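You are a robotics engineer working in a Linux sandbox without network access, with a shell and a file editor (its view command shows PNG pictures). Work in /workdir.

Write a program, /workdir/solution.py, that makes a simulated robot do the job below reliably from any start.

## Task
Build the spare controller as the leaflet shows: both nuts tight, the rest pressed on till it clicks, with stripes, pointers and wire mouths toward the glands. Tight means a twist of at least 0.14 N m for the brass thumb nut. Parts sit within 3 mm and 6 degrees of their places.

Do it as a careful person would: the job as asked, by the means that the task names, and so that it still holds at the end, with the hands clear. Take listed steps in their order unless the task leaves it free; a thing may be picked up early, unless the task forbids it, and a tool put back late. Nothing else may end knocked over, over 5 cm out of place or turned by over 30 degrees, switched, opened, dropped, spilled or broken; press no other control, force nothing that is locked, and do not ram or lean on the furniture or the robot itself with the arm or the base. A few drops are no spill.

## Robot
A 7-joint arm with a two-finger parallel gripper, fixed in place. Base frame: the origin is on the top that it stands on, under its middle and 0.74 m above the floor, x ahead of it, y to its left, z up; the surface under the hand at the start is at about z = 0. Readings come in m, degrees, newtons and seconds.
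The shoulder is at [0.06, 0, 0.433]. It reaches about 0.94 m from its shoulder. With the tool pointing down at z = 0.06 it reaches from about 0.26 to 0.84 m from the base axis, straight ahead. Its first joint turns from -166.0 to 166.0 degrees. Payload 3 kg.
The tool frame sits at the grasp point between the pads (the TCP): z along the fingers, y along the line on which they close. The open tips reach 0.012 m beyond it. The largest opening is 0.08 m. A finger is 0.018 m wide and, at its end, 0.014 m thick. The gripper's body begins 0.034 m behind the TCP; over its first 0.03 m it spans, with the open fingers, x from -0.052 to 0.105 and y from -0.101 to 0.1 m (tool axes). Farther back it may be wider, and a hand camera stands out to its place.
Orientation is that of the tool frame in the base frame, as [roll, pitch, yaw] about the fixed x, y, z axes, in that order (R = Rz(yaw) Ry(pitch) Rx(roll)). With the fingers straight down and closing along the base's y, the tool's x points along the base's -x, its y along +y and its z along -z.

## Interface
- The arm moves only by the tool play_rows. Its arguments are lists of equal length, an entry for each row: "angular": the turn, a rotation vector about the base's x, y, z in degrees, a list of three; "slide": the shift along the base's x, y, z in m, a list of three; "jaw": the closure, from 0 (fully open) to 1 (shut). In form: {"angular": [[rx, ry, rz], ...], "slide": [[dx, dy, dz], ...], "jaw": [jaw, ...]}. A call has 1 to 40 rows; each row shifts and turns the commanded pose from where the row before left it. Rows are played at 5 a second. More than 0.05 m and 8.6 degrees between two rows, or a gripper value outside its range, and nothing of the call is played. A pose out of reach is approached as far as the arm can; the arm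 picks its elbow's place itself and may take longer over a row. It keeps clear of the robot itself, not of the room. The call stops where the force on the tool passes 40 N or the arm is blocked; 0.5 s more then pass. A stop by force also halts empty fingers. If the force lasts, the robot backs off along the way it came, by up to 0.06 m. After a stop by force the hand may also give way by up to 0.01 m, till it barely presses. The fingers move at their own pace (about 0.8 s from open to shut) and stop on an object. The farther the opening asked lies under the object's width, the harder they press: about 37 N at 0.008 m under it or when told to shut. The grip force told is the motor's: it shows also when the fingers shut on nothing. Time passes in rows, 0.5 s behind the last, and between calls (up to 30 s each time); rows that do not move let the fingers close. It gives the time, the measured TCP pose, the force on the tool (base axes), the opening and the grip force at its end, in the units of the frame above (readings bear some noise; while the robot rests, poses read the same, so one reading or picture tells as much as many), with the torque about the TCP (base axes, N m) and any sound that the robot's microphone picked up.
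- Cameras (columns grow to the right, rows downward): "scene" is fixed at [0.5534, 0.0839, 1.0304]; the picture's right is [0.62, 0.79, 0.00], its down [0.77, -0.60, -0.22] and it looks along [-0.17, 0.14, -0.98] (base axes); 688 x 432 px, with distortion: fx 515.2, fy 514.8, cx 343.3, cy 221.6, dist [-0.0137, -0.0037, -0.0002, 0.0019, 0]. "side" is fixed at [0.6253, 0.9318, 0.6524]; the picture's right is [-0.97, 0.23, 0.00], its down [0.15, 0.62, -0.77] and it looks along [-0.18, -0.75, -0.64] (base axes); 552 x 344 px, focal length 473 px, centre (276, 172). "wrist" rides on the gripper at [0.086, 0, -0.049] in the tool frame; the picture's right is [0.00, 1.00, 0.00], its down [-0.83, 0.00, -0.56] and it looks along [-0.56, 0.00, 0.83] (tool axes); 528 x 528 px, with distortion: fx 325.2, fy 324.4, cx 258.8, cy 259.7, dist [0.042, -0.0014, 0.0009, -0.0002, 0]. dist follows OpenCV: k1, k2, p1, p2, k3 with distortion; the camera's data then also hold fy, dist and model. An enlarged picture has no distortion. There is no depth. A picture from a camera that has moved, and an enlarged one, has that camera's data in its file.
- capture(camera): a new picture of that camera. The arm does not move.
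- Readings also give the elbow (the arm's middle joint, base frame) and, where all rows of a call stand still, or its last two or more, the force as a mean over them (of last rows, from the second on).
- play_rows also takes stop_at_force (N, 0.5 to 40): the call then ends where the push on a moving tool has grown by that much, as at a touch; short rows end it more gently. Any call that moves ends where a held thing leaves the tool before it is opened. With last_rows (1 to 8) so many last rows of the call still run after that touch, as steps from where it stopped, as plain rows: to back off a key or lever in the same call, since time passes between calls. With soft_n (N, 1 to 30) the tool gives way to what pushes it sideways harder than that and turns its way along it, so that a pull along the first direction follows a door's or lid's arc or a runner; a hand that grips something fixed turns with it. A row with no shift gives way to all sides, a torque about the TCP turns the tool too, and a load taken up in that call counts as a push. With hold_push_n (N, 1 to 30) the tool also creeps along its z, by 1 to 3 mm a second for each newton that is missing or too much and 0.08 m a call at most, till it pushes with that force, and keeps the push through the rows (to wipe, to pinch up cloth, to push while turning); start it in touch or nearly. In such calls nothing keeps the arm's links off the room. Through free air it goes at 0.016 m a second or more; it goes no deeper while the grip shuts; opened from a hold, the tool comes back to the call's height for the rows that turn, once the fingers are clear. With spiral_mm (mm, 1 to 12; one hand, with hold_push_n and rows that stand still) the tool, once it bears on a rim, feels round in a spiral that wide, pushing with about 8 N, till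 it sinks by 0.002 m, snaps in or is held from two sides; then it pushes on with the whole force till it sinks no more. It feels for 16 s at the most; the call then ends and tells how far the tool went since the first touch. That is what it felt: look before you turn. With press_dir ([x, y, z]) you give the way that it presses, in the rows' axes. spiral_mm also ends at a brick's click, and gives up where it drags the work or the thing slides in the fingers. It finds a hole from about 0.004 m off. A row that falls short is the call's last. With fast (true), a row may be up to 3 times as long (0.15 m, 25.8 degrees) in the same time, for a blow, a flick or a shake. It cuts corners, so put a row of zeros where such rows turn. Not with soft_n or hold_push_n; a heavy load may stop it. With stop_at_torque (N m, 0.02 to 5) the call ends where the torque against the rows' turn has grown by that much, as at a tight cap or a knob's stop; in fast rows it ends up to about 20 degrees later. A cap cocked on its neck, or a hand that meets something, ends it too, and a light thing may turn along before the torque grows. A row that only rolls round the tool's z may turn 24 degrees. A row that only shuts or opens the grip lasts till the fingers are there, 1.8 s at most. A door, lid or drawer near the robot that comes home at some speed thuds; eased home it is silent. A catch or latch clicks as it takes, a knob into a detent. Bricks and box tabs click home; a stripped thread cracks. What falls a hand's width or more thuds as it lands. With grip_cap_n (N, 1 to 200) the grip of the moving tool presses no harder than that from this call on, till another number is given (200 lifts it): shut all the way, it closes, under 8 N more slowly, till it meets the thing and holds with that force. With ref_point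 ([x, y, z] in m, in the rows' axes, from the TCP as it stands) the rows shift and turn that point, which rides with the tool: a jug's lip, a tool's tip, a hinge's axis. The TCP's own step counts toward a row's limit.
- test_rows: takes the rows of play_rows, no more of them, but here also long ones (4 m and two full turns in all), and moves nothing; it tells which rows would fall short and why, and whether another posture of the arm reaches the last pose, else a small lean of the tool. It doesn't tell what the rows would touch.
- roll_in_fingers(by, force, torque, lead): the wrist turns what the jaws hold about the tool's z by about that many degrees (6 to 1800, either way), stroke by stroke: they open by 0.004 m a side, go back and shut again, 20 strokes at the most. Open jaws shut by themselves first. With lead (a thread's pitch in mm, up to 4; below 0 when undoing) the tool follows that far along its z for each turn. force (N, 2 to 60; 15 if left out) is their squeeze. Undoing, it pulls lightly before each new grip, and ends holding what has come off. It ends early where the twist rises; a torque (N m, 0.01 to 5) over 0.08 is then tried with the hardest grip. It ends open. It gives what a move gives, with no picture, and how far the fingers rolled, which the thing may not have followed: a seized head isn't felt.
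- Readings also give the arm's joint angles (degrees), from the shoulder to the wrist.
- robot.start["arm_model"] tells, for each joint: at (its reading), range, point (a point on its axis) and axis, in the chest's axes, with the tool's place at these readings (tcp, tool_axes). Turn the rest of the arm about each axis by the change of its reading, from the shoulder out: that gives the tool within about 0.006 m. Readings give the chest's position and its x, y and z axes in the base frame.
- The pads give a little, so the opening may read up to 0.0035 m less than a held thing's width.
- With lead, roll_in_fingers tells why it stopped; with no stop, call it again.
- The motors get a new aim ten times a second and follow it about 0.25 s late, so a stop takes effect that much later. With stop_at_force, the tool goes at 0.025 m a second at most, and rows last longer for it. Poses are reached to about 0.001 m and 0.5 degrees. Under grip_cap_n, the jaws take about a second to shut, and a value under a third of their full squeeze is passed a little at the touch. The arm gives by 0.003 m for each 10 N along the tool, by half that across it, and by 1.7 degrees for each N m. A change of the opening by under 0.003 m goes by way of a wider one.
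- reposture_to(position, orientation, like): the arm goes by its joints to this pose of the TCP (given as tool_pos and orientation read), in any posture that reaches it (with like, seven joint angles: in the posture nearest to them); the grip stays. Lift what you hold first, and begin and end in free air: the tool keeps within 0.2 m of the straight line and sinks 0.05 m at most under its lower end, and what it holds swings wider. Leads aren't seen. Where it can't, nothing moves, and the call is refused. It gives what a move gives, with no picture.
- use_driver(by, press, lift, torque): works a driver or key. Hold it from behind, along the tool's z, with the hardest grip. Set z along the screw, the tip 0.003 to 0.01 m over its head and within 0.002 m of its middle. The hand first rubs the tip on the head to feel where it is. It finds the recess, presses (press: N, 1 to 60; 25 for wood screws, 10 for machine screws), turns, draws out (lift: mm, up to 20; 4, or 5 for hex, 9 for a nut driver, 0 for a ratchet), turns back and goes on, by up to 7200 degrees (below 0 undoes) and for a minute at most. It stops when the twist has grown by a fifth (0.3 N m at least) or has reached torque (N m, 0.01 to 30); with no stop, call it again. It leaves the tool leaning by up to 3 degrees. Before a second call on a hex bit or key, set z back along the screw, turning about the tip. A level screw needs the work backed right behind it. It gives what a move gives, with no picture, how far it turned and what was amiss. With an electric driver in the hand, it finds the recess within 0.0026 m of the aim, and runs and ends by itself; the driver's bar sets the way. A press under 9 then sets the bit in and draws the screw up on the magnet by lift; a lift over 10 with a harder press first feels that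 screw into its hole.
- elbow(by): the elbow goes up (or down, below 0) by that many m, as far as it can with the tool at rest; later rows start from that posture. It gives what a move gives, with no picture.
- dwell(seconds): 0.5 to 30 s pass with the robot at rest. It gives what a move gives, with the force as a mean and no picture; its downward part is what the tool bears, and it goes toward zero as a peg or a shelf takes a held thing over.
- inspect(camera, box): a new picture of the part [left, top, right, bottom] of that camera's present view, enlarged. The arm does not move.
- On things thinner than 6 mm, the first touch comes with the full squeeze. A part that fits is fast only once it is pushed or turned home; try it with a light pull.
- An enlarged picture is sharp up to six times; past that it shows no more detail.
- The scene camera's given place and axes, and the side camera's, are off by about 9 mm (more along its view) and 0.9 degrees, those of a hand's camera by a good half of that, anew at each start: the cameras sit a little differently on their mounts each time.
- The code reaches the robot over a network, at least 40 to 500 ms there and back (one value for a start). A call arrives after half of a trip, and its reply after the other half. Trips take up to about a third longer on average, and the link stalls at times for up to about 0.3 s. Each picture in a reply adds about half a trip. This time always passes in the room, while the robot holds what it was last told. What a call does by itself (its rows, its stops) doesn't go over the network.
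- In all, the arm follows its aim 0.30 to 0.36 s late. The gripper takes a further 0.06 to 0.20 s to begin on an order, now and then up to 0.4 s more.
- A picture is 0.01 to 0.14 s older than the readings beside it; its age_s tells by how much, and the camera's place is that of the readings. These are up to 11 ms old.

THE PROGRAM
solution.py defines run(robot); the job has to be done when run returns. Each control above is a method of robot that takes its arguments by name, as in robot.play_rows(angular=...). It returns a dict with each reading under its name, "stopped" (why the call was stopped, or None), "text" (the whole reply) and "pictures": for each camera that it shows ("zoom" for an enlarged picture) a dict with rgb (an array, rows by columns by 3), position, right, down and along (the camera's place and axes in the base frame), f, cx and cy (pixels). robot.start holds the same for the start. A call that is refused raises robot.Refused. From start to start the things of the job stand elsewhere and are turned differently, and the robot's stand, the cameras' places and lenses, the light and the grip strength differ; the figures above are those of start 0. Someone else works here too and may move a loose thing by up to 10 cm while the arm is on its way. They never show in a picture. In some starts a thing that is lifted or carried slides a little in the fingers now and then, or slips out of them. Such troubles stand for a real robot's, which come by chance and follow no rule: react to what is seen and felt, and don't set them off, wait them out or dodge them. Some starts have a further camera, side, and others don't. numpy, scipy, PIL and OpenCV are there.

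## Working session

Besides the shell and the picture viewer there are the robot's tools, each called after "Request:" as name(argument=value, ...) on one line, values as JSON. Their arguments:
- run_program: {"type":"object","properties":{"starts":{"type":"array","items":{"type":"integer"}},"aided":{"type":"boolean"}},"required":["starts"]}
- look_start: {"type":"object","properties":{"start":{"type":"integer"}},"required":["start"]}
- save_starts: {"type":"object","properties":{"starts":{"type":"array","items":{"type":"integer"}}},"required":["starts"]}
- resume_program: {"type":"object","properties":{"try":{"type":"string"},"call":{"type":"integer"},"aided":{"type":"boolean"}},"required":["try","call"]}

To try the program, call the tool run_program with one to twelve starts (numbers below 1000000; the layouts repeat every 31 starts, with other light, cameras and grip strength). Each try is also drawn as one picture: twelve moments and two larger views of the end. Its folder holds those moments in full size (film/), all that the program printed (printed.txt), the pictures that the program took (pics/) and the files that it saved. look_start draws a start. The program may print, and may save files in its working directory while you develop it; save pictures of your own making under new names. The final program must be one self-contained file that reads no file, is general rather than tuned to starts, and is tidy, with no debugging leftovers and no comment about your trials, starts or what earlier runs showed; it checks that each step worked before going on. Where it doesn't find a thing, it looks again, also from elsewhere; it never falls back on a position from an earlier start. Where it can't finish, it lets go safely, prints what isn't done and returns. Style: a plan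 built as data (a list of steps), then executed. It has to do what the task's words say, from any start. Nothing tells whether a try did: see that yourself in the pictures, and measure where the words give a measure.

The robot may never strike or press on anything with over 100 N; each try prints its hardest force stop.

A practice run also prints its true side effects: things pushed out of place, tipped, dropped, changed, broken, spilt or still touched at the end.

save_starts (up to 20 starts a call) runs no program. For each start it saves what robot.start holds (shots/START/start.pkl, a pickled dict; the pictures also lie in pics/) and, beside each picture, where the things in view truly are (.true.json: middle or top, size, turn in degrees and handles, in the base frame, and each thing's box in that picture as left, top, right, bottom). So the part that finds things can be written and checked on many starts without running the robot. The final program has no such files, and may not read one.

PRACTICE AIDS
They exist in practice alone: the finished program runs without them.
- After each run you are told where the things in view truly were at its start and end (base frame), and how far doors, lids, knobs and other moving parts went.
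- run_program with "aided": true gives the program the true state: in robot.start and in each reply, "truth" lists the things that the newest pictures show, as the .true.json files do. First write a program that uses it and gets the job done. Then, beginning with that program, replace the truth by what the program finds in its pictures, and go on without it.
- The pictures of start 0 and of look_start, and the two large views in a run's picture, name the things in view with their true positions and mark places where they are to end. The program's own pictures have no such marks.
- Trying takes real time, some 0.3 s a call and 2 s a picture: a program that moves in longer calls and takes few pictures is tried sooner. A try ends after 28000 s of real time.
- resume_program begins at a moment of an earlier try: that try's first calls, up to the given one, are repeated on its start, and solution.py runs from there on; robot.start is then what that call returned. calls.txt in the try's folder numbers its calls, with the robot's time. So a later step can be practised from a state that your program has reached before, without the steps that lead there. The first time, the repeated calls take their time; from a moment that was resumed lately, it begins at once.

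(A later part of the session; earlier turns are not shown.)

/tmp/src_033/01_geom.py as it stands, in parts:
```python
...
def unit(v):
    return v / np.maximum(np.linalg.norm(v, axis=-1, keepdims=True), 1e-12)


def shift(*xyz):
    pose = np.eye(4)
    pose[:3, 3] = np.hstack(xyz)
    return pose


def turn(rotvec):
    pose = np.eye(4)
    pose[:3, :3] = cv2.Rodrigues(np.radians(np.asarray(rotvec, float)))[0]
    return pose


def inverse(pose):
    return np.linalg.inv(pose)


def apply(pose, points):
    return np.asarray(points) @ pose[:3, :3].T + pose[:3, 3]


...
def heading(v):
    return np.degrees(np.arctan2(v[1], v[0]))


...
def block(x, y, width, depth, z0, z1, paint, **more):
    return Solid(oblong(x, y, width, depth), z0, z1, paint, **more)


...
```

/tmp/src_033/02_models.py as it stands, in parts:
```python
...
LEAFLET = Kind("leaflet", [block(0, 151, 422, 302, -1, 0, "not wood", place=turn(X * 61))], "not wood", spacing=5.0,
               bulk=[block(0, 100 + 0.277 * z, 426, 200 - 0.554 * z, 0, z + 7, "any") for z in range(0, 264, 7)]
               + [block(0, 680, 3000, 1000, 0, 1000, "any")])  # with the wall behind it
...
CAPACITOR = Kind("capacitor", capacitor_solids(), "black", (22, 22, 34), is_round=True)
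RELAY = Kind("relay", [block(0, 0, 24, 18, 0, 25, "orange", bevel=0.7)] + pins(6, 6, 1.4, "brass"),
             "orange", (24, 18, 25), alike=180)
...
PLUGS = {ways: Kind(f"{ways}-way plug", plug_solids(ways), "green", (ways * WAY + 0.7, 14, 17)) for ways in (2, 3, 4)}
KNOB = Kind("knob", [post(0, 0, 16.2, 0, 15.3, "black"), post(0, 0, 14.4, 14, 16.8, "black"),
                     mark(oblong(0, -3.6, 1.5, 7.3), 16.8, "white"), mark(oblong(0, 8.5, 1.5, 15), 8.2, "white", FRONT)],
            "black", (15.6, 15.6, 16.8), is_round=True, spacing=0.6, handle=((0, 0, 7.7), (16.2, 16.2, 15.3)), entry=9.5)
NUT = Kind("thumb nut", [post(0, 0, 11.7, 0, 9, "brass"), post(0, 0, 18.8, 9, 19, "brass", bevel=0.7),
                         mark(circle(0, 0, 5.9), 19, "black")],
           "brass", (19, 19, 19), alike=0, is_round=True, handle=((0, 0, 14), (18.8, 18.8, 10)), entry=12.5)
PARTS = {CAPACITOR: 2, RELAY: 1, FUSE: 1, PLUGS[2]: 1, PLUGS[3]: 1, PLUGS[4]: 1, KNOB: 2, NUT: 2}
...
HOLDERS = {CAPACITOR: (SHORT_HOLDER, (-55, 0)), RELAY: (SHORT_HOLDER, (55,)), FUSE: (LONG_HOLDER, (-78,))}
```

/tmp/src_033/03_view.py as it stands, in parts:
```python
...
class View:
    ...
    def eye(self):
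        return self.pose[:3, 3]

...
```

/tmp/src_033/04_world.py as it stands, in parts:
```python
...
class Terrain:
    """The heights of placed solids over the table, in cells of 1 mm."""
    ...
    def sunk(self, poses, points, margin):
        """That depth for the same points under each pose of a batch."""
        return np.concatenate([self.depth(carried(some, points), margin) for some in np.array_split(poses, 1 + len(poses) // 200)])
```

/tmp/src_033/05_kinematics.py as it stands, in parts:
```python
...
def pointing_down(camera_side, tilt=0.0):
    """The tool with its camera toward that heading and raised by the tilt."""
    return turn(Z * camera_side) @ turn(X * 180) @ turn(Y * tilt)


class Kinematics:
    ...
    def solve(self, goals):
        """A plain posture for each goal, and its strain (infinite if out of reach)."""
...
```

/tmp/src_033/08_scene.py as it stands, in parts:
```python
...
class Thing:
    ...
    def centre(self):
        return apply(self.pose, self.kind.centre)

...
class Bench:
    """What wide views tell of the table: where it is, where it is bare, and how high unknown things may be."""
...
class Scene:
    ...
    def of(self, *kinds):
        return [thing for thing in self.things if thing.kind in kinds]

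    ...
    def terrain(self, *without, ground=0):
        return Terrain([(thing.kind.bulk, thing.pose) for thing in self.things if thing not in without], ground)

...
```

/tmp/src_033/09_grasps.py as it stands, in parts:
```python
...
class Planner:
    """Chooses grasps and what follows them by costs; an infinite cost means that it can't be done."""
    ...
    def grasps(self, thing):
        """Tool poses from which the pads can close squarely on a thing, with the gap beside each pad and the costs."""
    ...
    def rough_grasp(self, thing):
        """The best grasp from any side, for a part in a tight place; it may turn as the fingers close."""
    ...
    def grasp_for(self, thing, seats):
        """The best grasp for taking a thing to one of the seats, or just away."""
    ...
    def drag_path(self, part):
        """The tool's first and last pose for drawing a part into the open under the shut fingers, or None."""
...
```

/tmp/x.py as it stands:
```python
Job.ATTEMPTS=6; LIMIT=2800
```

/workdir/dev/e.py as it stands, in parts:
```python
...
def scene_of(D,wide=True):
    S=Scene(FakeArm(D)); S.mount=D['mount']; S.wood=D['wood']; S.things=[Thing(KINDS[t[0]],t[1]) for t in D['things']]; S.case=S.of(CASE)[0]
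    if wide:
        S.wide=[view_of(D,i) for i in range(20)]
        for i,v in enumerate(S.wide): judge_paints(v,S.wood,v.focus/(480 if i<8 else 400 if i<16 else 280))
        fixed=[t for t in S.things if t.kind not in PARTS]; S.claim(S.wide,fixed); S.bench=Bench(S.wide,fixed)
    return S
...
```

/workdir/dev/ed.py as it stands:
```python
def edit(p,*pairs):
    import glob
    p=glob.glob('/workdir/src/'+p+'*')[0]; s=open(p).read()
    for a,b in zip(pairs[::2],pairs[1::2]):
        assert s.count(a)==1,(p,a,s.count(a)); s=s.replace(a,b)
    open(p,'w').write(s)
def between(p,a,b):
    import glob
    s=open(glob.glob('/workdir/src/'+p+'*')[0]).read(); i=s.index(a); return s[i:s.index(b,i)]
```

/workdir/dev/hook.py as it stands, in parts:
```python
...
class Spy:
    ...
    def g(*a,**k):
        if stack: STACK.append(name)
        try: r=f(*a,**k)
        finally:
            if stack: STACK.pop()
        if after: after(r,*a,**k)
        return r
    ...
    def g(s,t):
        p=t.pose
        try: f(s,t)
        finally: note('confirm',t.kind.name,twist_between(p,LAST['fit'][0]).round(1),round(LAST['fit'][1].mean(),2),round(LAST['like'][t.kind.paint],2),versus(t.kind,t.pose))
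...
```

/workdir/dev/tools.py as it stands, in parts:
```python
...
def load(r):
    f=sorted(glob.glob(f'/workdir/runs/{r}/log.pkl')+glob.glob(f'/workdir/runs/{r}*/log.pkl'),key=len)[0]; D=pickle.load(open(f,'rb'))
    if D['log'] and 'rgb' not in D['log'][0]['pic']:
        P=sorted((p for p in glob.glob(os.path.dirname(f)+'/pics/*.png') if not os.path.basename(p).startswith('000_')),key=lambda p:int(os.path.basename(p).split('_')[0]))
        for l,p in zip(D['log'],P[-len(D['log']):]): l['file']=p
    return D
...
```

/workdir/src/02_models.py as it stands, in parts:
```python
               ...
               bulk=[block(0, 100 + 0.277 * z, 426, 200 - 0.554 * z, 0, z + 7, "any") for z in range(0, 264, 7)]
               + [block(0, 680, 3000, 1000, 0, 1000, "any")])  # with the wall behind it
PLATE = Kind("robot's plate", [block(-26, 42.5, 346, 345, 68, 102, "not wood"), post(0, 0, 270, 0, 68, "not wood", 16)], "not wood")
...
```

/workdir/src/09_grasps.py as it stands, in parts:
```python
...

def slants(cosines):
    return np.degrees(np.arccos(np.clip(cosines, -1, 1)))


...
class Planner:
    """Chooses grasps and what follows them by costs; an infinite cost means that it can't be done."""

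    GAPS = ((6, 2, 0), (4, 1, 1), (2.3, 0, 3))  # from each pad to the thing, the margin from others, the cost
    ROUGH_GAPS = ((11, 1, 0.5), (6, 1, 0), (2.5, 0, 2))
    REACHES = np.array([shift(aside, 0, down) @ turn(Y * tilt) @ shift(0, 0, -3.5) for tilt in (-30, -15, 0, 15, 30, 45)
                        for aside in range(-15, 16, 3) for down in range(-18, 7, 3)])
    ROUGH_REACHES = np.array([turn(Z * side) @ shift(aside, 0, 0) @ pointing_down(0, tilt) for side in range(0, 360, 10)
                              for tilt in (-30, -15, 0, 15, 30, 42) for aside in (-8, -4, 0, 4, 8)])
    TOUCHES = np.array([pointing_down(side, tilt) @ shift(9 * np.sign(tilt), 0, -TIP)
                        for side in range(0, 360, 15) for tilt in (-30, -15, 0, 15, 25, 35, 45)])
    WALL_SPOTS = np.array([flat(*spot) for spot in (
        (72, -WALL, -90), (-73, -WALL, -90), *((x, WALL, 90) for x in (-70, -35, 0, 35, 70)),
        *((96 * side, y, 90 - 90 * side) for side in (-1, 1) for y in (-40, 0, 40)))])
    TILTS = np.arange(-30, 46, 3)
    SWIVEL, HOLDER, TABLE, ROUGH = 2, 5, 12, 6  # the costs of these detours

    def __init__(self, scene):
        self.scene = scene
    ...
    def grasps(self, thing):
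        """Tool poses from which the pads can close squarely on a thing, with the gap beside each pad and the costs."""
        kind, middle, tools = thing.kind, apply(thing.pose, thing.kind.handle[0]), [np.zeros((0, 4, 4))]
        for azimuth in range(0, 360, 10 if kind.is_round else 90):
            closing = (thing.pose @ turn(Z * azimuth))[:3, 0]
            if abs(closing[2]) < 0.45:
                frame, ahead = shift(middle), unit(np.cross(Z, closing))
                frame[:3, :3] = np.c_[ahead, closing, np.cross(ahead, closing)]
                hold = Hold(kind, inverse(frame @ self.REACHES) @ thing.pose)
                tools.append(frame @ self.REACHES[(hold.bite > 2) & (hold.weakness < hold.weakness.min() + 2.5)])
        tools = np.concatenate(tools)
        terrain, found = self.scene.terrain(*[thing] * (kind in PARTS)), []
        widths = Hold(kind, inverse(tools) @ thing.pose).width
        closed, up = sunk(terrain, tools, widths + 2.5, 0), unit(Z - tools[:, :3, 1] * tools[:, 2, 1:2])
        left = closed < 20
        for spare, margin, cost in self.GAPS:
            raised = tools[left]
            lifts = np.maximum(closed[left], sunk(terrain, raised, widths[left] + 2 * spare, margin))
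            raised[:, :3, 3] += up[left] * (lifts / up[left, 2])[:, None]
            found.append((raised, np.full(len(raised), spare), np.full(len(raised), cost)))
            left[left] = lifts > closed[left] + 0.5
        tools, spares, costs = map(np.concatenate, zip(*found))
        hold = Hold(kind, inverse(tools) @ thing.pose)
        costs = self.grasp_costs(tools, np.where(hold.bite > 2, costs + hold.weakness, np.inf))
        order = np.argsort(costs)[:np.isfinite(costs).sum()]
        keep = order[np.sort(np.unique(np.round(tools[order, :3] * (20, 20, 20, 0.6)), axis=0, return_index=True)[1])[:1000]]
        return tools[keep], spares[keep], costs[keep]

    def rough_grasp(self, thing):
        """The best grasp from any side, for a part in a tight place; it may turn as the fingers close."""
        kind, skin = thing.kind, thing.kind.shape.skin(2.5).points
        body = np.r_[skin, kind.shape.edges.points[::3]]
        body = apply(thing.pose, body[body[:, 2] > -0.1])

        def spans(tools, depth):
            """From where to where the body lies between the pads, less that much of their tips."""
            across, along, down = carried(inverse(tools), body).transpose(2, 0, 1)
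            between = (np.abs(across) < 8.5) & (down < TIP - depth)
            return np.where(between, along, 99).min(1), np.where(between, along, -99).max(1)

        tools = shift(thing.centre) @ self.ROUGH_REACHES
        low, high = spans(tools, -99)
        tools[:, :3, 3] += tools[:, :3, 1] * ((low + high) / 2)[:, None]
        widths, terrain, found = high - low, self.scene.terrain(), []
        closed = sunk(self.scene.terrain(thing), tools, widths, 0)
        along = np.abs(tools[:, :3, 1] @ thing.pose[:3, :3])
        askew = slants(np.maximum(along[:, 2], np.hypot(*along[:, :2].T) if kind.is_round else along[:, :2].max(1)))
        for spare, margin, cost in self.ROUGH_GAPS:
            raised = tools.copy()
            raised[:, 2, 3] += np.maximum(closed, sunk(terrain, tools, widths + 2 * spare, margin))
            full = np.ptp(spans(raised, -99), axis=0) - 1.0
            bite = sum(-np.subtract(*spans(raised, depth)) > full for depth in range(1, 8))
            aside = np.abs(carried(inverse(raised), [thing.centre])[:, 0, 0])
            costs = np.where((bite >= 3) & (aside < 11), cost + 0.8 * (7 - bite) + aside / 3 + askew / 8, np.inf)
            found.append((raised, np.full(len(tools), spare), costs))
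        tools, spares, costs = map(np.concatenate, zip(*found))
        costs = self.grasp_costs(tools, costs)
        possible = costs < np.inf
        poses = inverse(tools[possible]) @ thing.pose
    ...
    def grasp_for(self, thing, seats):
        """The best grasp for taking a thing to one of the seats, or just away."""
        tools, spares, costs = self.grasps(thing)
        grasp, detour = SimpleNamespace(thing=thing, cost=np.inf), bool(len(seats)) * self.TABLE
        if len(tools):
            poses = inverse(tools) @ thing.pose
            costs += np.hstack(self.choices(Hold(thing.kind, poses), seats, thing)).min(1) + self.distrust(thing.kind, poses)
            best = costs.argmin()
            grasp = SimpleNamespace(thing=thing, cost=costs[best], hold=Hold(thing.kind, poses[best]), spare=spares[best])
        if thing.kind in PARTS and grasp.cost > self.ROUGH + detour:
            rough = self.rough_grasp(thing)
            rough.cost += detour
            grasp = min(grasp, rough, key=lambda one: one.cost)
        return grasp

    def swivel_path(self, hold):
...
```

```bash
cd /workdir/dev; export OMP_NUM_THREADS=1; cat > t2.py <<'EOF'
from ed import *
edit('09','''    ROUGH_REACHES = np.array([turn(Z * side) @ shift(aside, 0, 0) @ pointing_down(0, tilt) for side in range(0, 360, 10)
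                              for tilt in (-30, -15, 0, 15, 30, 42) for aside in (-8, -4, 0, 4, 8)])
''','''    ROUGH_REACHES = np.array([[turn(Z * side) @ turn(X * bank) @ shift(aside, 0, 0) @ pointing_down(0, tilt)
                               for side in range(0, 360, 10) for tilt in (-30, -15, 0, 15, 30, 42) for aside in (-8, -4, 0, 4, 8)]
                              for bank in (0, -15, 15, -27, 27)])
''',
'''    def rough_grasp(self, thing):
        """The best grasp from any side, for a part in a tight place; it may turn as the fingers close."""''',
'''    def rough_grasp(self, thing, reaches):
        """The best grasp from any of these sides, for a part in a tight place; it may turn as the fingers close."""''',
'tools = shift(thing.centre) @ self.ROUGH_REACHES','tools = shift(thing.centre) @ reaches',
'''            raised[:, 2, 3] += np.maximum(closed, sunk(terrain, tools, widths + 2 * spare, margin))
''','''            raised[:, :3, 3] += ascents(tools) * np.maximum(closed, sunk(terrain, tools, widths + 2 * spare, margin))[:, None]
''',
'''        closed, up = sunk(terrain, tools, widths + 2.5, 0), unit(Z - tools[:, :3, 1] * tools[:, 2, 1:2])
''','''        closed = sunk(terrain, tools, widths + 2.5, 0)
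''',
'''            raised[:, :3, 3] += up[left] * (lifts / up[left, 2])[:, None]
''','''            raised[:, :3, 3] += ascents(raised) * lifts[:, None]
''',
'''def slants(cosines):''','''def ascents(tools):
    """For each pose of the tool: the step that raises it by one mm without moving it along its closing line."""
    ups = Z - tools[:, :3, 1] * tools[:, 2, 1:2]
    return ups / ups[:, 2:]


def slants(cosines):''',
'''        if thing.kind in PARTS and grasp.cost > self.ROUGH + detour:
            rough = self.rough_grasp(thing)
            rough.cost += detour
            grasp = min(grasp, rough, key=lambda one: one.cost)
        return grasp
''','''        for reaches, least in zip(self.ROUGH_REACHES, (0, 30, 30, 40, 40)):  # the hand is banked only at need
            if thing.kind in PARTS and grasp.cost > self.ROUGH + detour + least:
                rough = self.rough_grasp(thing, reaches)
                rough.cost += detour + least / 3
                grasp = min(grasp, rough, key=lambda one: one.cost)
        return grasp
''')
EOF
python3 t2.py; cd ..; ./mk dev/hook.py /tmp/x.py; cd dev; cat > t.py <<'EOF'
from e import *
D=load('033_start114'); st=pickle.load(open('/workdir/runs/033_start114/states.pkl','rb')); st=st[max(st)]
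D['things']=st['things']; S=scene_of(D,False); S.bench=Bench.__new__(Bench); S.bench.heights=cv2.resize(np.int16(st['heights']),Terrain.CELLS[::-1],interpolation=0)
L=S.of(LEAFLET)[0]; k=S.of(PLUGS[2])[0]; P=Planner(S)
for r in P.ROUGH_REACHES:
    t0=time.time(); g=P.rough_grasp(k,r); T=k.pose@inverse(g.hold.pose); print(round(g.cost,1),g.spare,g.hold.width.round(1),(inverse(L.pose)@T)[:3].round(2).tolist(),round(time.time()-t0,1), sunk(S.terrain(),T[None],g.hold.width+2*g.spare,0))
EOF
python3 t.py
```

```text
inf 11.0 18.9 [[-0.66, 0.64, 0.38, 256.92], [0.55, 0.77, -0.32, 71.59], [-0.5, 0.0, -0.87, 1007.68]] 0.6 [0.]
21.2 6.0 20.5 [[0.58, -0.62, -0.53, 258.46], [-0.65, -0.74, 0.15, 73.44], [-0.48, 0.26, -0.84, 23.26]] 0.5 [0.]
inf 11.0 21.6 [[-0.75, 0.62, 0.24, 428.56], [0.46, 0.74, -0.49, 277.3], [-0.48, -0.26, -0.84, 1016.29]] 0.6 [7.61]
inf 11.0 22.8 [[-0.52, 0.57, 0.64, -61.4], [0.73, 0.68, -0.02, -309.9], [-0.45, 0.45, -0.77, 992.87]] 0.8 [0.]
inf 11.0 23.6 [[-0.81, 0.57, 0.13, 590.17], [0.38, 0.68, -0.62, 470.98], [-0.45, -0.45, -0.77, 1037.31]] 0.5 [0.]
```

```bash
cd /workdir/dev; export OMP_NUM_THREADS=1; cat >> t.py <<'EOF'
og=P.grasp_costs
def gc(tools,costs):
    c=og(tools,costs); ok=costs<np.inf; print('geo',ok.sum(),'kin',np.isfinite(c).sum())
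    if ok.any():
        j,s=S.arm.kinematics.solve(tools[ok]); 
        for q,w,T,c0,c1 in list(zip(j,s,tools[ok],costs[ok],c[ok]))[::max(1,ok.sum()//5)]: print('   ',q.round(),round(w,1),round(heading(T[:3,0])),round(c0,1),round(c1,1),T[2,3].round())
    return c
P.grasp_costs=gc
for r in P.ROUGH_REACHES: P.rough_grasp(k,r)
print(S.arm.kinematics.low,S.arm.kinematics.high)
print('wall further'); LEAFLET.bulk[-1]=block(0,690,3000,1000,0,1000,'any')
P.grasps(k)
for r in P.ROUGH_REACHES: P.rough_grasp(k,r)
EOF
python3 t.py
```

```text
inf 11.0 18.9 [[-0.66, 0.64, 0.38, 256.92], [0.55, 0.77, -0.32, 71.59], [-0.5, 0.0, -0.87, 1007.68]] 0.6 [0.]
21.2 6.0 20.5 [[0.58, -0.62, -0.53, 258.46], [-0.65, -0.74, 0.15, 73.44], [-0.48, 0.26, -0.84, 23.26]] 0.6 [0.]
inf 11.0 21.6 [[-0.75, 0.62, 0.24, 428.56], [0.46, 0.74, -0.49, 277.3], [-0.48, -0.26, -0.84, 1016.29]] 0.8 [7.61]
inf 11.0 22.8 [[-0.52, 0.57, 0.64, -61.4], [0.73, 0.68, -0.02, -309.9], [-0.45, 0.45, -0.77, 992.87]] 0.5 [0.]
inf 11.0 23.6 [[-0.81, 0.57, 0.13, 590.17], [0.38, 0.68, -0.62, 470.98], [-0.45, -0.45, -0.77, 1037.31]] 0.7 [0.]
geo 9 kin 0
    [-36.  53.  16. 133. -14. -27. -25.] inf -170 3.0 inf 29.0
    [-38.  55.  18. 132. -12. -27. -29.] inf -170 2.2 inf 16.0
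    [-39.  55.  18. 133. -12. -28. -30.] inf -170 3.3 inf 16.0
    [-36.  53.  16. 133. -14. -27. -25.] inf -170 2.5 inf 29.0
    [-38.  55.  18. 132. -12. -27. -29.] inf -170 1.7 inf 16.0
    [-39.  55.  18. 133. -12. -28. -30.] inf -170 2.8 inf 16.0
    [-36.  53.  16. 133. -14. -27. -25.] inf -170 4.5 inf 29.0
    [-38.  55.  18. 132. -12. -27. -29.] inf -170 3.7 inf 16.0
    [-39.  55.  18. 133. -12. -28. -30.] inf -170 4.8 inf 16.0
geo 3 kin 3
    [-53.  60.  27. 131. -16. -24. -22.] 3.9 172 7.2 12.3 25.0
    [-53.  61.  28. 131. -15. -24. -23.] 4.0 172 6.1 11.3 23.0
    [-53.  61.  28. 131. -14. -24. -24.] 4.0 172 8.2 13.4 22.0
geo 9 kin 0
    [-55.  62.  36. 133.   8. -27. -93.] inf -132 6.8 inf 25.0
    [-55.  61.  36. 133.   6. -27. -91.] inf -132 7.3 inf 25.0
    [-39.  54.  19. 134. -11. -31. -55.] inf -142 6.1 inf 24.0
    [-55.  62.  36. 133.   7. -27. -92.] inf -132 6.1 inf 24.0
    [-55.  61.  35. 133.   5. -27. -91.] inf -132 6.5 inf 24.0
    [-56.  62.  37. 133.   8. -27. -94.] inf -132 7.0 inf 24.0
    [-26.  52.  11. 134.  -3. -34. -42.] inf -152 8.5 inf 22.0
    [-39.  54.  19. 134. -11. -31. -55.] inf -142 8.1 inf 24.0
    [-54.  62.  36. 133.   7. -27. -92.] inf -132 7.9 inf 23.0
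geo 0 kin 0
geo 0 kin 0
[-158.  -93. -158.   10. -158.  -24. -199.] [158.  93. 158. 170. 158. 170. 109.]
wall further
geo 29 kin 0
    [-41.  53.  20. 134. -13. -25. -34.] inf -166 2.4 inf 35.0
    [-42.  56.  21. 132. -11. -26. -36.] inf -166 0.0 inf 20.0
    [-42.  55.  21. 133. -11. -26. -37.] inf -166 0.2 inf 26.0
    [-42.  54.  20. 134. -14. -26. -34.] inf -166 2.1 inf 32.0
    [-43.  56.  22. 133.  -9. -26. -40.] inf -166 0.5 inf 17.0
    [-44.  56.  23. 134.  -9. -26. -40.] inf -166 1.0 inf 20.0
geo 33 kin 24
    [-36.  53.  16. 133. -14. -27. -25.] inf -170 3.0 inf 29.0
    [-38.  58.   9. 121. -59. -23.  -5.] 2.4 -150 2.5 6.6 16.0
    [-38.  55.  18. 132. -12. -27. -29.] inf -170 1.7 inf 16.0
    [-38.  58.   8. 121. -60. -23.  -5.] 2.4 -150 3.1 7.2 16.0
    [-39.  55.  18. 133. -12. -28. -30.] inf -170 4.8 inf 16.0
    [-38.  58.   8. 121. -60. -24.  -5.] 2.4 -150 7.9 12.0 16.0
geo 4 kin 4
    [-53.  60.  27. 131. -16. -24. -22.] 3.9 172 7.2 12.3 25.0
    [-53.  61.  28. 131. -15. -24. -23.] 4.0 172 6.1 11.3 23.0
    [-44.  60.  12. 118. -72. -23.  27.] 2.9 -178 4.4 9.2 23.0
    [-53.  61.  28. 131. -14. -24. -24.] 4.0 172 8.2 13.4 22.0
geo 13 kin 4
    [-55.  62.  36. 133.   8. -27. -93.] inf -132 6.8 inf 25.0
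    [-47.  59.  21. 128. -31. -24. -62.] 3.4 -122 7.9 12.7 25.0
    [-55.  62.  36. 133.   7. -27. -92.] inf -132 6.1 inf 24.0
    [-56.  62.  37. 133.   8. -27. -94.] inf -132 7.0 inf 24.0
    [-47.  59.  20. 128. -32. -24. -62.] 3.4 -122 8.5 13.3 24.0
    [-39.  54.  19. 134. -11. -31. -55.] inf -142 8.1 inf 24.0
    [-47.  59.  20. 128. -31. -24. -62.] 3.4 -122 9.1 13.9 23.0
geo 0 kin 0
geo 0 kin 0
```

```bash
cd /workdir/dev; export OMP_NUM_THREADS=1; cat > t2.py <<'EOF'
from ed import *
edit('09','for side in range(0, 360, 10) for tilt in (-30, -15, 0, 15, 30, 42) for aside in (-8, -4, 0, 4, 8)]',
'for side in range(0, 360, 10) for tilt in (-30, -22, -12, 0, 15, 30, 42) for aside in range(-8, 9, 4)]',
'for side in range(0, 360, 15) for tilt in (-30, -15, 0, 15, 25, 35, 45)])','for side in range(0, 360, 15) for tilt in (-30, -22, -12, 0, 15, 25, 35, 45)])')
edit('02','block(0, 680, 3000, 1000','block(0, 684, 3000, 1000')
EOF
python3 t2.py; cd ..; ./mk dev/hook.py /tmp/x.py; cd dev; sed -i '/wall further/,$d' t.py; cat >> t.py <<'EOF'
P.grasp_costs=og
# how often is there no way at all for a part beside the leaflet?
rng=np.random.default_rng(1)
for n in range(24):
    kind=[PLUGS[2],NUT,CAPACITOR,PLUGS[4],RELAY,KNOB][n%6]; side=rng.choice([-1,1]); x=side*rng.uniform(245,265); y=rng.uniform(30,100)
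    R=turn(Z*rng.uniform(0,360))@(turn(X*90) if kind in HOLDERS else np.eye(4)); pose=L.pose@shift(x,y,0)@R; pose=shift(0,0,-apply(pose,kind.shape.corners)[:,2].min())@pose
    pose=shift((apply(L.pose,(x,y,0))-apply(pose,kind.centre))*(1,1,0))@pose
    k.kind,k.pose=kind,pose; t0=time.time(); g=P.grasp_for(k,np.zeros((0,4,4))); print(kind.name,round(x),round(y),round(np.hypot(*k.centre[:2])),round(g.cost,1),g.cost<np.inf and g.hold.rough,P.drag_path(k) is not None,round(time.time()-t0,1))
EOF
python3 t.py | grep -v '^    '
```

```text
13.5 6.0 17.3 [[0.81, -0.34, -0.47, 254.54], [-0.29, -0.94, 0.17, 75.36], [-0.5, -0.0, -0.87, 16.47]] 0.6 [0.]
21.2 6.0 20.5 [[0.58, -0.62, -0.53, 258.46], [-0.65, -0.74, 0.15, 73.44], [-0.48, 0.26, -0.84, 23.26]] 0.5 [0.]
inf 11.0 21.6 [[-0.75, 0.62, 0.24, 428.56], [0.46, 0.74, -0.49, 277.3], [-0.48, -0.26, -0.84, 1016.29]] 0.6 [7.61]
inf 11.0 22.8 [[-0.52, 0.57, 0.64, -61.4], [0.73, 0.68, -0.02, -309.9], [-0.45, 0.45, -0.77, 992.87]] 0.7 [0.]
inf 11.0 23.6 [[-0.81, 0.57, 0.13, 588.46], [0.38, 0.68, -0.62, 468.93], [-0.45, -0.45, -0.77, 1032.07]] 0.6 [5.24]
geo 15 kin 6
geo 3 kin 3
geo 9 kin 0
geo 0 kin 0
geo 0 kin 0
[-158.  -93. -158.   10. -158.  -24. -199.] [158.  93. 158. 170. 158. 170. 109.]
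2-way plug -264 40 980 inf False False 5.2
thumb nut 251 60 574 5.6 False True 2.1
capacitor -256 32 969 inf False False 7.7
4-way plug -256 53 978 inf False False 6.7
relay -254 39 971 inf False False 6.1
knob -249 48 970 inf False False 6.6
2-way plug -255 99 998 inf False False 4.4
thumb nut -259 68 988 inf False False 6.0
capacitor 264 66 570 4.1 False True 1.9
4-way plug -257 84 994 inf False False 5.5
relay 246 67 583 12.1 True True 2.6
knob 246 75 588 6.1 False True 2.8
2-way plug -250 89 990 inf False False 4.4
thumb nut 255 83 589 11.1 True False 2.6
capacitor 259 85 589 2.8 False False 1.7
4-way plug 261 43 555 9.1 True True 2.3
relay -262 91 1001 inf False False 4.3
knob 250 30 552 5.4 False True 2.2
2-way plug -262 50 982 inf False False 4.9
thumb nut 258 86 590 inf False False 5.6
capacitor 255 93 597 inf False False 6.0
4-way plug -257 32 970 inf False False 5.2
relay -262 92 1001 inf False False 4.8
knob 250 84 593 inf False False 5.2
```

Request:
run_program(starts=[145,121,122,123,124,125,126], aided=true)

```text
start 145: the program ran to its end; ended at 1699 s after 622 calls; force stops 0; side effects: none; picture: runs/034_start145/film.png
truly, at the start (base frame, m): circuit board middle [0.741, 0.459, 0.013], turned -107.0 degrees; capacitor middle [0.376, 0.065, 0.011], turned -121.0 degrees; capacitor middle [0.624, 0.171, 0.019], turned 155.0 degrees; relay middle [0.671, 0.105, 0.009], turned 60.0 degrees; blade fuse middle [0.447, 0.014, 0.006], turned -136.0 degrees; two-way terminal plug middle [0.575, -0.11, 0.012], turned -76.0 degrees; three-way terminal plug middle [0.379, 0.119, 0.012], turned -118.0 degrees; four-way terminal plug middle [0.457, 0.28, 0.012], turned 22.0 degrees; control knob middle [0.456, 0.405,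 0.009], turned 83.0 degrees; control knob middle [0.577, 0.354, 0.009], turned 149.0 degrees; brass thumb nut middle [0.414, 0.16, 0.01], turned -161.0 degrees; brass thumb nut middle [0.366, 0.178, 0.01], turned 122.0 degrees; long parts holder middle [0.427, 0.042, 0.007], turned -137.0 degrees
truly, at the end (base frame, m): circuit board middle [0.62, 0.216, 0.029], turned -135.0 degrees; capacitor middle [0.646, 0.195, 0.04], turned -135.0 degrees; capacitor middle [0.669, 0.218, 0.04], turned -135.0 degrees; relay middle [0.655, 0.254, 0.036], turned 45.0 degrees; blade fuse middle [0.593, 0.189, 0.033], turned 45.0 degrees; two-way terminal plug middle [0.63, 0.277, 0.032], turned -135.0 degrees; three-way terminal plug middle [0.603, 0.25, 0.031], turned -135.0 degrees; four-way terminal plug middle [0.572, 0.219, 0.031], turned -135.0 degrees; control knob middle [0.62, 0.168, 0.035], turned -136.0 degrees; control knob middle [0.597, 0.145, 0.035], turned -139.0 degrees; brass thumb nut middle [0.695, 0.241, 0.027], turned -154.0 degrees; brass thumb nut middle [0.558, 0.175, 0.027], turned 136.0 degrees; long parts holder middle [0.427, 0.042, 0.007], turned -137.0 degrees; short parts holder middle [0.495, 0.0, 0.007], turned -135.0 degrees
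[115 316] stock lacking [] 470 MB
[173 474] both nuts tight: the thumb nut isn't where it was expected
[524 1447] enter 4-way plug False [-1.3 -1.2  6.   0.7 -1.   0.3]
[547 1511] both knobs: the knob wasn't caught by the fingers
[622 1698] The controller is built.
[622 1698] end 146 pictures 1992 s real 157 s cpu 470 MB

start 121: the program ran to its end; ended at 1544 s after 645 calls; force stops 0; side effects: none; picture: runs/034_start121/film.png
truly, at the start (base frame, m): circuit board middle [0.241, 0.192, 0.013], turned -180.0 degrees; capacitor middle [0.799, 0.164, 0.011], turned 69.0 degrees; capacitor middle [0.492, 0.282, 0.019], turned -153.0 degrees; relay middle [0.648, 0.175, 0.009], turned 78.0 degrees; blade fuse middle [0.475, 0.324, 0.012], turned 23.0 degrees; two-way terminal plug middle [0.558, 0.144, 0.012], turned -45.0 degrees; three-way terminal plug middle [0.607, 0.088, 0.012], turned -58.0 degrees; four-way terminal plug middle [0.486, 0.147, 0.012], turned -103.0 degrees; control knob middle [0.571, 0.385, 0.009], turned -142.0 degrees; control knob middle [0.284, 0.411, 0.009], turned -57.0 degrees; brass thumb nut middle [0.553, 0.096, 0.01], turned 119.0 degrees; brass thumb nut middle [0.446, 0.102, 0.01], turned 87.0 degrees; leaflet middle [0.564, 0.528, 0.133], turned 2.0 degrees
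truly, at the end (base frame, m): circuit board middle [0.509, 0.284, 0.029], turned 0.0 degrees; capacitor middle [0.473, 0.317, 0.041], turned 0.0 degrees; capacitor middle [0.505, 0.317, 0.04], turned 0.0 degrees; relay middle [0.457, 0.282, 0.035], turned -180.0 degrees; blade fuse middle [0.547, 0.284, 0.034], turned 0.0 degrees; two-way terminal plug middle [0.459, 0.248, 0.031], turned 0.0 degrees; three-way terminal plug middle [0.498, 0.248, 0.031], turned 0.0 degrees; four-way terminal plug middle [0.542, 0.248, 0.031], turned 0.0 degrees; control knob middle [0.543, 0.318, 0.035], turned 1.0 degrees; control knob middle [0.575, 0.318, 0.035], turned -1.0 degrees; brass thumb nut middle [0.582, 0.271, 0.027], turned 71.0 degrees; brass thumb nut middle [0.438, 0.321, 0.027], turned 45.0 degrees; leaflet middle [0.564, 0.528, 0.133], turned 2.0 degrees
[112 262] stock lacking [] 469 MB
[353 885] enter capacitor False [ 3.9  5.7  5.4 -0.6 -0.2 -0.4]
[534 1298] both knobs: the knob has slipped out of the fingers
[551 1338] both knobs: the knob has slipped out of the fingers
[569 1379] both knobs: the knob has slipped out of the fingers
[645 1544] The controller is built.
[645 1544] end 152 pictures 1980 s real 158 s cpu 469 MB

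start 122: the program ran to its end; ended at 1451 s after 560 calls; force stops 0; side effects: none; picture: runs/034_start122/film.png
truly, at the start (base frame, m): circuit board middle [0.681, 0.391, 0.013], turned -132.0 degrees; capacitor middle [0.279, 0.141, 0.011], turned -21.0 degrees; capacitor middle [0.425, 0.298, 0.011], turned 29.0 degrees; relay middle [0.32, 0.215, 0.009], turned 35.0 degrees; blade fuse middle [0.454, 0.069, 0.009], turned 4.0 degrees; two-way terminal plug middle [0.247, -0.121, 0.012], turned 95.0 degrees; three-way terminal plug middle [0.319, -0.238, 0.012], turned 5.0 degrees; four-way terminal plug middle [0.186, 0.088, 0.012], turned -109.0 degrees; control knob middle [0.464, 0.405, 0.009], turned -47.0 degrees; control knob middle [0.769, 0.265, 0.009], turned -150.0 degrees; brass thumb nut middle [0.466, 0.208, 0.01], turned -10.0 degrees; brass thumb nut middle [0.507, 0.339, 0.01], turned -161.0 degrees; leaflet middle [0.626, -0.079, 0.133], turned -132.0 degrees; short parts holder middle [0.424, -0.071, 0.007], turned -135.0 degrees
truly, at the end (base frame, m): circuit board middle [0.548, 0.146, 0.029], turned -135.0 degrees; capacitor middle [0.597, 0.148, 0.04], turned -135.0 degrees; capacitor middle [0.574, 0.125, 0.04], turned -135.0 degrees; relay middle [0.583, 0.183, 0.035], turned 45.0 degrees; blade fuse middle [0.434, 0.071, 0.004], turned 3.0 degrees; three-way terminal plug middle [0.319, -0.238, 0.012], turned 5.0 degrees; four-way terminal plug middle [0.186, 0.088, 0.012], turned -109.0 degrees; control knob middle [0.464, 0.405, 0.009], turned -47.0 degrees; control knob middle [0.769, 0.265, 0.009], turned -150.0 degrees; brass thumb nut middle [0.487, 0.104, 0.027], turned -34.0 degrees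; brass thumb nut middle [0.624, 0.17, 0.027], turned -153.0 degrees; leaflet middle [0.626, -0.079, 0.133], turned -132.0 degrees; long parts holder middle [0.35, -0.025, 0.007], turned -135.0 degrees; short parts holder middle [0.424, -0.071, 0.007], turned -135.0 degrees
[120 318] stock lacking [] 470 MB
[153 406] both nuts tight: the thumb nut isn't where it was expected
[304 803] both capacitors: the capacitor has slipped out of the fingers
[338 898] enter capacitor False [ 0.2 -1.1  7.8  0.4 -0.2 -0.4]
[358 943] both capacitors: the capacitor isn't where it was expected
[408 1080] enter capacitor False [0.7 0.2 7.5 0.5 0.6 2.4]
[467 1232] fuse: the fuse wasn't caught by the fingers
[481 1266] fuse: the fuse wasn't caught by the fingers
[494 1300] fuse: the fuse wasn't caught by the fingers
[520 1364] fuse: the fuse isn't where it was expected
[540 1404] fuse: the fuse isn't where it was expected
[559 1446] fuse: the fuse isn't where it was expected
[560 1451] Not done: fuse; two-way plug; three-way plug; four-way plug; both knobs; last check
[560 1451] end 147 pictures 1774 s real 140 s cpu 470 MB

start 123: the program ran to its end; ended at 1588 s after 599 calls; force stops 0; side effects: none; picture: runs/034_start123/film.png
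truly, at the start (base frame, m): circuit board middle [0.341, 0.09, 0.013], turned 100.0 degrees; capacitor middle [0.564, 0.065, 0.011], turned 62.0 degrees; capacitor middle [0.675, 0.166, 0.011], turned 27.0 degrees; relay middle [0.425, 0.305, 0.017], turned 35.0 degrees; blade fuse middle [0.6, 0.284, 0.01], turned 2.0 degrees; two-way terminal plug middle [0.435, 0.207, 0.012], turned -114.0 degrees; three-way terminal plug middle [0.478, 0.4, 0.012], turned -73.0 degrees; four-way terminal plug middle [0.619, 0.414, 0.012], turned -56.0 degrees; control knob middle [0.159, 0.174, 0.009], turned -98.0 degrees; control knob middle [0.231, 0.336, 0.009], turned 86.0 degrees; brass thumb nut middle [0.508, 0.195, 0.01], turned 128.0 degrees; brass thumb nut middle [0.575, 0.163, 0.01], turned 147.0 degrees; leaflet middle [0.379, 0.546, 0.133], turned 0.0 degrees; short parts holder middle [0.6, 0.35, 0.007], turned 0.0 degrees; long parts holder middle [0.622, 0.258, 0.007], turned -1.0 degrees
truly, at the end (base frame, m): circuit board middle [0.36, 0.286, 0.029], turned 0.0 degrees; capacitor middle [0.323, 0.319, 0.04], turned 0.0 degrees; capacitor middle [0.355, 0.319, 0.041], turned 0.0 degrees; relay middle [0.308, 0.284, 0.036], turned 0.0 degrees; blade fuse middle [0.398, 0.286, 0.033], turned 0.0 degrees; two-way terminal plug middle [0.31, 0.25, 0.031], turned 1.0 degrees; three-way terminal plug middle [0.348, 0.25, 0.031], turned 0.0 degrees; four-way terminal plug middle [0.392, 0.25, 0.031], turned 0.0 degrees; control knob middle [0.426, 0.32, 0.035], turned 0.0 degrees; control knob middle [0.394, 0.32, 0.035], turned 0.0 degrees; brass thumb nut middle [0.288, 0.321, 0.027], turned 99.0 degrees; brass thumb nut middle [0.432, 0.271, 0.027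], turned 132.0 degrees; leaflet middle [0.379, 0.546, 0.133], turned 0.0 degrees; short parts holder middle [0.602, 0.351, 0.007], turned 2.0 degrees; long parts holder middle [0.622, 0.258, 0.007], turned -1.0 degrees
[112 296] stock lacking [] 469 MB
[599 1588] The controller is built.
[599 1588] end 142 pictures 1909 s real 138 s cpu 469 MB

start 124: the program ran to its end; ended at 1614 s after 670 calls; force stops 0; side effects: none; picture: runs/034_start124/film.png
truly, at the start (base frame, m): circuit board middle [0.531, 0.401, 0.013], turned -143.0 degrees; capacitor middle [0.373, -0.146, 0.011], turned 50.0 degrees; capacitor middle [0.348, 0.112, 0.011], turned 8.0 degrees; relay middle [0.405, 0.19, 0.009], turned -177.0 degrees; blade fuse middle [0.279, 0.218, 0.004], turned 96.0 degrees; two-way terminal plug middle [0.251, 0.062, 0.012], turned 76.0 degrees; three-way terminal plug middle [0.554, 0.211, 0.02], turned 6.0 degrees; four-way terminal plug middle [0.457, -0.082, 0.012], turned 66.0 degrees; control knob middle [0.421, 0.335, 0.009], turned -123.0 degrees; control knob middle [0.652, 0.17, 0.009], turned 37.0 degrees; brass thumb nut middle [0.445, 0.286, 0.01], turned 143.0 degrees; brass thumb nut middle [0.708, 0.276, 0.01], turned -28.0 degrees; leaflet middle [0.711, 0.016, 0.133], turned -134.0 degrees; long parts holder middle [0.35, 0.046, 0.007], turned -135.0 degrees; short parts holder middle [0.424, 0.0, 0.007], turned -135.0 degrees
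truly, at the end (base frame, m): circuit board middle [0.548, 0.216, 0.029], turned -135.0 degrees; capacitor middle [0.597, 0.218, 0.04], turned -135.0 degrees; capacitor middle [0.574, 0.195, 0.041], turned -135.0 degrees; relay middle [0.583, 0.254, 0.036], turned 45.0 degrees; blade fuse middle [0.521, 0.189, 0.033], turned 45.0 degrees; two-way terminal plug middle [0.559, 0.276, 0.031], turned -135.0 degrees; three-way terminal plug middle [0.531, 0.25, 0.031], turned -135.0 degrees; four-way terminal plug middle [0.5, 0.219, 0.031], turned -135.0 degrees; control knob middle [0.548, 0.168, 0.035], turned -136.0 degrees; control knob middle [0.525, 0.145, 0.035], turned -135.0 degrees; brass thumb nut middle [0.487, 0.175, 0.027], turned 99.0 degrees; brass thumb nut middle [0.624, 0.241, 0.027], turned -94.0 degrees; long parts holder middle [0.35, 0.046, 0.007], turned -135.0 degrees; short parts holder middle [0.424, 0.0, 0.007], turned -135.0 degrees; leaflet middle [0.711, 0.016, 0.133], turned -134.0 degrees
[113 267] stock lacking [] 470 MB
[346 838] both capacitors: something is under the hand
[599 1438] enter 4-way plug False [-1.7 -0.9  6.   0.7 -0.8  0.1]
[670 1614] The controller is built.
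[670 1614] end 160 pictures 2094 s real 166 s cpu 470 MB

start 125: the program ran to its end; ended at 1440 s after 593 calls; force stops 0; side effects: none; picture: runs/034_start125/film.png
truly, at the start (base frame, m): circuit board middle [0.683, 0.418, 0.013], turned -136.0 degrees; capacitor middle [0.325, -0.162, 0.011], turned 156.0 degrees; capacitor middle [0.211, 0.141, 0.011], turned 162.0 degrees; relay middle [0.402, 0.328, 0.009], turned 72.0 degrees; blade fuse middle [0.321, 0.136, 0.004], turned 90.0 degrees; two-way terminal plug middle [0.362, 0.24, 0.012], turned 147.0 degrees; three-way terminal plug middle [0.491, 0.213, 0.02], turned 40.0 degrees; four-way terminal plug middle [0.308, 0.311, 0.012], turned -9.0 degrees; control knob middle [0.5, 0.44, 0.009], turned 131.0 degrees; control knob middle [0.776, 0.296, 0.009], turned 142.0 degrees; brass thumb nut middle [0.695, 0.287, 0.01], turned -106.0 degrees; brass thumb nut middle [0.399, 0.199, 0.01], turned -126.0 degrees; long parts holder middle [0.35, 0.046, 0.007], turned -135.0 degrees
truly, at the end (base frame, m): circuit board middle [0.548, 0.216, 0.029], turned -135.0 degrees; capacitor middle [0.597, 0.219, 0.04], turned -135.0 degrees; capacitor middle [0.574, 0.196, 0.04], turned -135.0 degrees; relay middle [0.584, 0.255, 0.035], turned -135.0 degrees; blade fuse middle [0.521, 0.189, 0.033], turned 45.0 degrees; two-way terminal plug middle [0.557, 0.277, 0.032], turned -135.0 degrees; three-way terminal plug middle [0.531, 0.25, 0.031], turned -134.0 degrees; four-way terminal plug middle [0.5, 0.219, 0.031], turned -135.0 degrees; control knob middle [0.526, 0.145, 0.035], turned -134.0 degrees; control knob middle [0.548, 0.168, 0.035], turned -135.0 degrees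; brass thumb nut middle [0.624, 0.241, 0.027], turned -85.0 degrees; brass thumb nut middle [0.487, 0.175, 0.027], turned -124.0 degrees; long parts holder middle [0.35, 0.046, 0.007], turned -135.0 degrees; short parts holder middle [0.424, -0.002, 0.007], turned -135.0 degrees; leaflet middle [0.778, 0.106, 0.133], turned -131.0 degrees
[116 280] stock lacking [] 470 MB
[593 1440] The controller is built.
[593 1440] end 142 pictures 1826 s real 147 s cpu 470 MB

start 126: the program ran to its end; ended at 1969 s after 774 calls; force stops 2, the hardest at 40 N; side effects: none; picture: runs/034_start126/film.png
truly, at the start (base frame, m): circuit board middle [0.477, 0.136, 0.013], turned -177.0 degrees; capacitor middle [0.464, 0.3, 0.019], turned -158.0 degrees; capacitor middle [0.776, 0.137, 0.011], turned 98.0 degrees; relay middle [0.595, 0.08, 0.009], turned -1.0 degrees; blade fuse middle [0.199, 0.214, 0.004], turned 33.0 degrees; two-way terminal plug middle [0.676, 0.464, 0.012], turned -169.0 degrees; three-way terminal plug middle [0.607, 0.218, 0.007], turned -6.0 degrees; four-way terminal plug middle [0.64, 0.199, 0.012], turned -36.0 degrees; control knob middle [0.266, 0.339, 0.009], turned -48.0 degrees; control knob middle [0.215, 0.382, 0.009], turned 173.0 degrees; brass thumb nut middle [0.533, 0.262, 0.01], turned 29.0 degrees; brass thumb nut middle [0.515, 0.387, 0.01], turned -8.0 degrees
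truly, at the end (base frame, m): circuit board middle [0.41, 0.285, 0.029], turned 0.0 degrees; capacitor middle [0.406, 0.318, 0.041], turned 0.0 degrees; capacitor middle [0.374, 0.318, 0.04], turned 0.0 degrees; relay middle [0.359, 0.283, 0.035], turned 0.0 degrees; blade fuse middle [0.449, 0.285, 0.033], turned 0.0 degrees; two-way terminal plug middle [0.361, 0.249, 0.032], turned 0.0 degrees; three-way terminal plug middle [0.399, 0.249, 0.031], turned 0.0 degrees; four-way terminal plug middle [0.443, 0.249, 0.031], turned 0.0 degrees; control knob middle [0.444, 0.319, 0.036], turned 1.0 degrees; control knob middle [0.476, 0.319, 0.035], turned 3.0 degrees; brass thumb nut middle [0.338, 0.321, 0.027], turned 8.0 degrees; brass thumb nut middle [0.482, 0.271, 0.027], turned -77.0 degrees; leaflet middle [0.431, 0.526, 0.133], turned -2.0 degrees
[118 302] stock lacking [] 469 MB
[445 1152] fuse: the fuse wasn't caught by the fingers
[774 1969] The controller is built.
[774 1969] end 180 pictures 2344 s real 165 s cpu 479 MB
```

```bash
cd /workdir; export OMP_NUM_THREADS=1; dev/st 034_start122 "fuse" | cut -c1-230 | head -90; cat dev/st dev/show dev/sq
```

```text
>> STEP fuse 1217
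>> grasp fuse [454. 65. 8.] 10.5 lean 96 w 29 bite 5.9 spare 2.3 
462 1222 pick 1 {g200} [452.8 49.9 81.2] t9 F[0.5, -1.1, -0.2] w34.4 
>> confirm fuse [ 0.1 -0.1 0. 0. 0. 0.1] 0.61 1.85 err [-0.3 -0.3 -0.4] yaw -0 tilt 96/97
467 1232 pick 16 {s4} [453.9 53.3 23. ] t9 F[0.7, 1.1, 0.4] w34.4 stopped in row 15: F
>> fuse: the fuse wasn't caught by the fingers
472 1243 study/go reposture_to [501.5 159. 177.8] t20 F[0.7, 0.2, 0.0] w34.4 
>> study yellow [454. 65. 15.] fuse [454. 65. 8.] t96 err [-0.6 -0.4 -0.5] yaw -0 tilt 96/97 like 1.73 sup 0.53
>> grasp fuse [454. 65. 8.] 15.8 lean 96 w 29 bite 5.9 spare 2.3 
477 1257 pick 1 {g200} [454. 53.1 77. ] t9 F[1.4, -0.2, 0.2] w34.4 
>> confirm fuse [ 0.2 0.3 0. -0. 0. -0. ] 0.58 1.88 err [-0.4 -0.1 -0.5] yaw -0 tilt 96/97
481 1266 pick 16 {s4} [452.8 53.3 23.1] t9 F[0.7, -0.9, 0.6] w34.4 stopped in row 15: F
>> fuse: the fuse wasn't caught by the fingers
>> study yellow [454. 65. 15.] fuse [454. 65. 8.] t96 err [-0.5 -0.3 -0.5] yaw -0 tilt 96/97 like 1.75 sup 0.52
>> grasp fuse [454. 65. 8.] 20.9 lean 96 w 29 bite 5.9 spare 2.3 
490 1291 pick/go reposture_to [452.8 53.1 77.9] t9 F[-0.8, 0.1, -0.4] w34.4 
491 1292 pick 1 {g200} [452.7 53. 77.7] t9 F[-0.4, 0.0, -0.9] w34.4 
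>> confirm fuse [0.2 0.1 0. 0. 0. 0. ] 0.6 1.87 err [-0.3 -0.2 -0.5] yaw -0 tilt 96/97
494 1300 pick 16 {s4} [452.7 53.4 23.1] t9 F[0.0, 0.3, 0.7] w34.4 stopped in row 14: F
>> fuse: the fuse wasn't caught by the fingers
>> study yellow [454. 65. 15.] fuse [454. 65. 8.] t96 err [-0.6 -0.5 -0.4] yaw -0 tilt 96/97 like 1.80 sup 0.54
>> grasp fuse [454. 65. 8.] 22.5 lean 104 w 32 bite 0.0 spare 11.0 ROUGH
>> confirm fuse [-0. 0. 0. 0. -0. -0.2] 0.59 1.79 err [-0.6 -0.5 -0.4] yaw -0 tilt 96/97
504 1322 drag 1 {g200} [461.7 71.1 89.4] t0 F[0.0, 0.2, 0.5] w0.1 
505 1326 drag/come_down 14 {s5} [463.9 69.5 36.5] t0 F[-0.3, -0.9, 0.0] w0.1 
507 1331 drag 14 {s3} [464.4 72. 25.5] t0 F[-0.1, 0.4, -0.2] w0.1 stopped in row 12: F
508 1335 drag 14 {'hold_push_n': 4, 'press_dir': [0, 0, -1], 'stop_at_force': 15} [438.2 79.1 20.9] t0 F[0.3, -0.1, 1.5] w0.1 
509 1338 drag 11 [438.2 79.5 80.7] t0 F[0.5, 0.1, 0.6] w0.1 
>> study yellow [428. 73. 2.] fuse [434. 67. 4.] t90 err [-0.7 -0.6 0.5] yaw -0 tilt 90/89 like 1.44 sup 0.45
>> grasp fuse [434. 67. 4.] 11.5 lean 90 w 29 bite 2.9 spare 2.3 
518 1362 pick/go reposture_to [434. 60.8 77.3] t0 F[0.3, 0.4, -0.4] w0.1 
519 1364 pick 1 {g200} [434.1 60.9 77.2] t0 F[-0.4, 0.9, 0.3] w34.1 
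>> confirm fuse [ 0.8 -0. -0. -0. 0. -0. ] 0.48 -0.34 err [-0.7 -0.6 0.5] yaw -0 tilt 90/89
>> fuse: the fuse isn't where it was expected
535 1396 study/go reposture_to [395.1 165. 172.8] t0 F[-0.6, 0.3, 0.6] w34.1 
>> study yellow [435. 68. 4.] fuse [434. 67. 5.] t90 err [-0.2 -0.7 0.5] yaw -0 tilt 90/89 like 1.13 sup 0.46
>> grasp fuse [434. 67. 5.] 11.5 lean 90 w 29 bite 2.9 spare 2.3 
538 1403 pick/go reposture_to [434.5 60.4 77.5] t0 F[-0.6, 0.1, 0.1] w34.1 
539 1404 pick 1 {g200} [434.5 60.4 77.5] t0 F[0.1, -0.4, 0.8] w34.1 
>> confirm fuse [ 0.4 0. -0. -0. 0. -0.1] 0.5 -0.37 err [-0.2 -0.7 0.5] yaw -0 tilt 90/89
>> fuse: the fuse isn't where it was expected
555 1439 study/go reposture_to [371.9 39.3 154.2] t0 F[-0.1, 0.1, -0.1] w34.1 
>> study yellow [435. 68. 4.] fuse [434. 67. 5.] t90 err [-0.1 -0.5 0.5] yaw 0 tilt 90/89 like 1.59 sup 0.41
>> grasp fuse [434. 67. 5.] 11.4 lean 90 w 29 bite 2.9 spare 2.3 
558 1446 pick 1 {g200} [434.6 61. 77.9] t0 F[0.1, -0.5, -0.2] w34.1 
>> confirm fuse [ 0.1 -0.1 -0. -0. 0. -0.2] 0.49 -0.32 err [-0.1 -0.5 0.5] yaw 0 tilt 90/89
>> fuse: the fuse isn't where it was expected
>> Not done: fuse; two-way plug; three-way plug; four-way plug; both knobs; last check
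>> end 147 pictures 1774 s real 140 s cpu 470 MB
#!/bin/sh
# st RUN step-title-regex : condensed log of a step
sed -n "/STEP $2/,/STEP [a-z]/p" runs/$1*/full.txt > runs/zz/full.txt
dev/show zz 0 99999 | grep -v -e 'settled' -e 'pick/come_down' -e 'study .*None' -e ' pick [0-9]*  ' -e ' unload ' -e 'pick 1 {g200}.* w[0-9.]* mf.*xx' | sed -e 's/ mf: \[[^]]*\]//' -e 's/stopped in row . *: it sank and bears.*/SANK/' -e "s/roll_in_fingers {[^}]*}/ROLL/" -e 's/  */ /g'
#!/bin/sh
# show RUN from to : condensed log
awk -v a=$2 -v b=$3 '{ if ($1 ~ /^[0-9]+$/) n=$1; if (n>=a && n<=b) print }' runs/$1*/full.txt | grep -v -e ' [a-z_/]*go [0-9e]' -e '/settle ' | sed -e 's/the force on the tool changed by as much as was asked; the commanded pose now lies on the row.s line, as far along as the tool got/F/' -e "s/{'stop_at_force': /{s/" -e "s/{'grip_cap_n': /{g/" -e 's/mean force/mf/' -e 's/np.float64//' -e "s/{'hold_push_n': \([0-9]*\), 'spiral_mm': \([0-9.]*\), 'press_dir': [^}]*}/{SPIRAL \1 \2}/" -e 's/the tool went since the first touch/went/' | sed -e "s/ ##.*//" | cut -c1-240
#!/bin/sh
# sq RUN step : very condensed
dev/st $1 "$2" | grep -v -e 'pick 1 {g' -e 'let_go' -e repost -e 'swivel 1 {g200' -e ' swivel [56] ' -e '/relax' -e 'come_down .*w[0-9.]* *$' -e '>> move seat' -e '>> move swivel' -e 'pick 1[67] {s4}.*w[0-9.]* *$' -e 'set_down 1[34] {s4}' -e ' screw ' -e 'STEP' | sed -e 's/ F\[[^]]*\]//' -e 's/stopped in row/sr/' | cut -c1-170
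```

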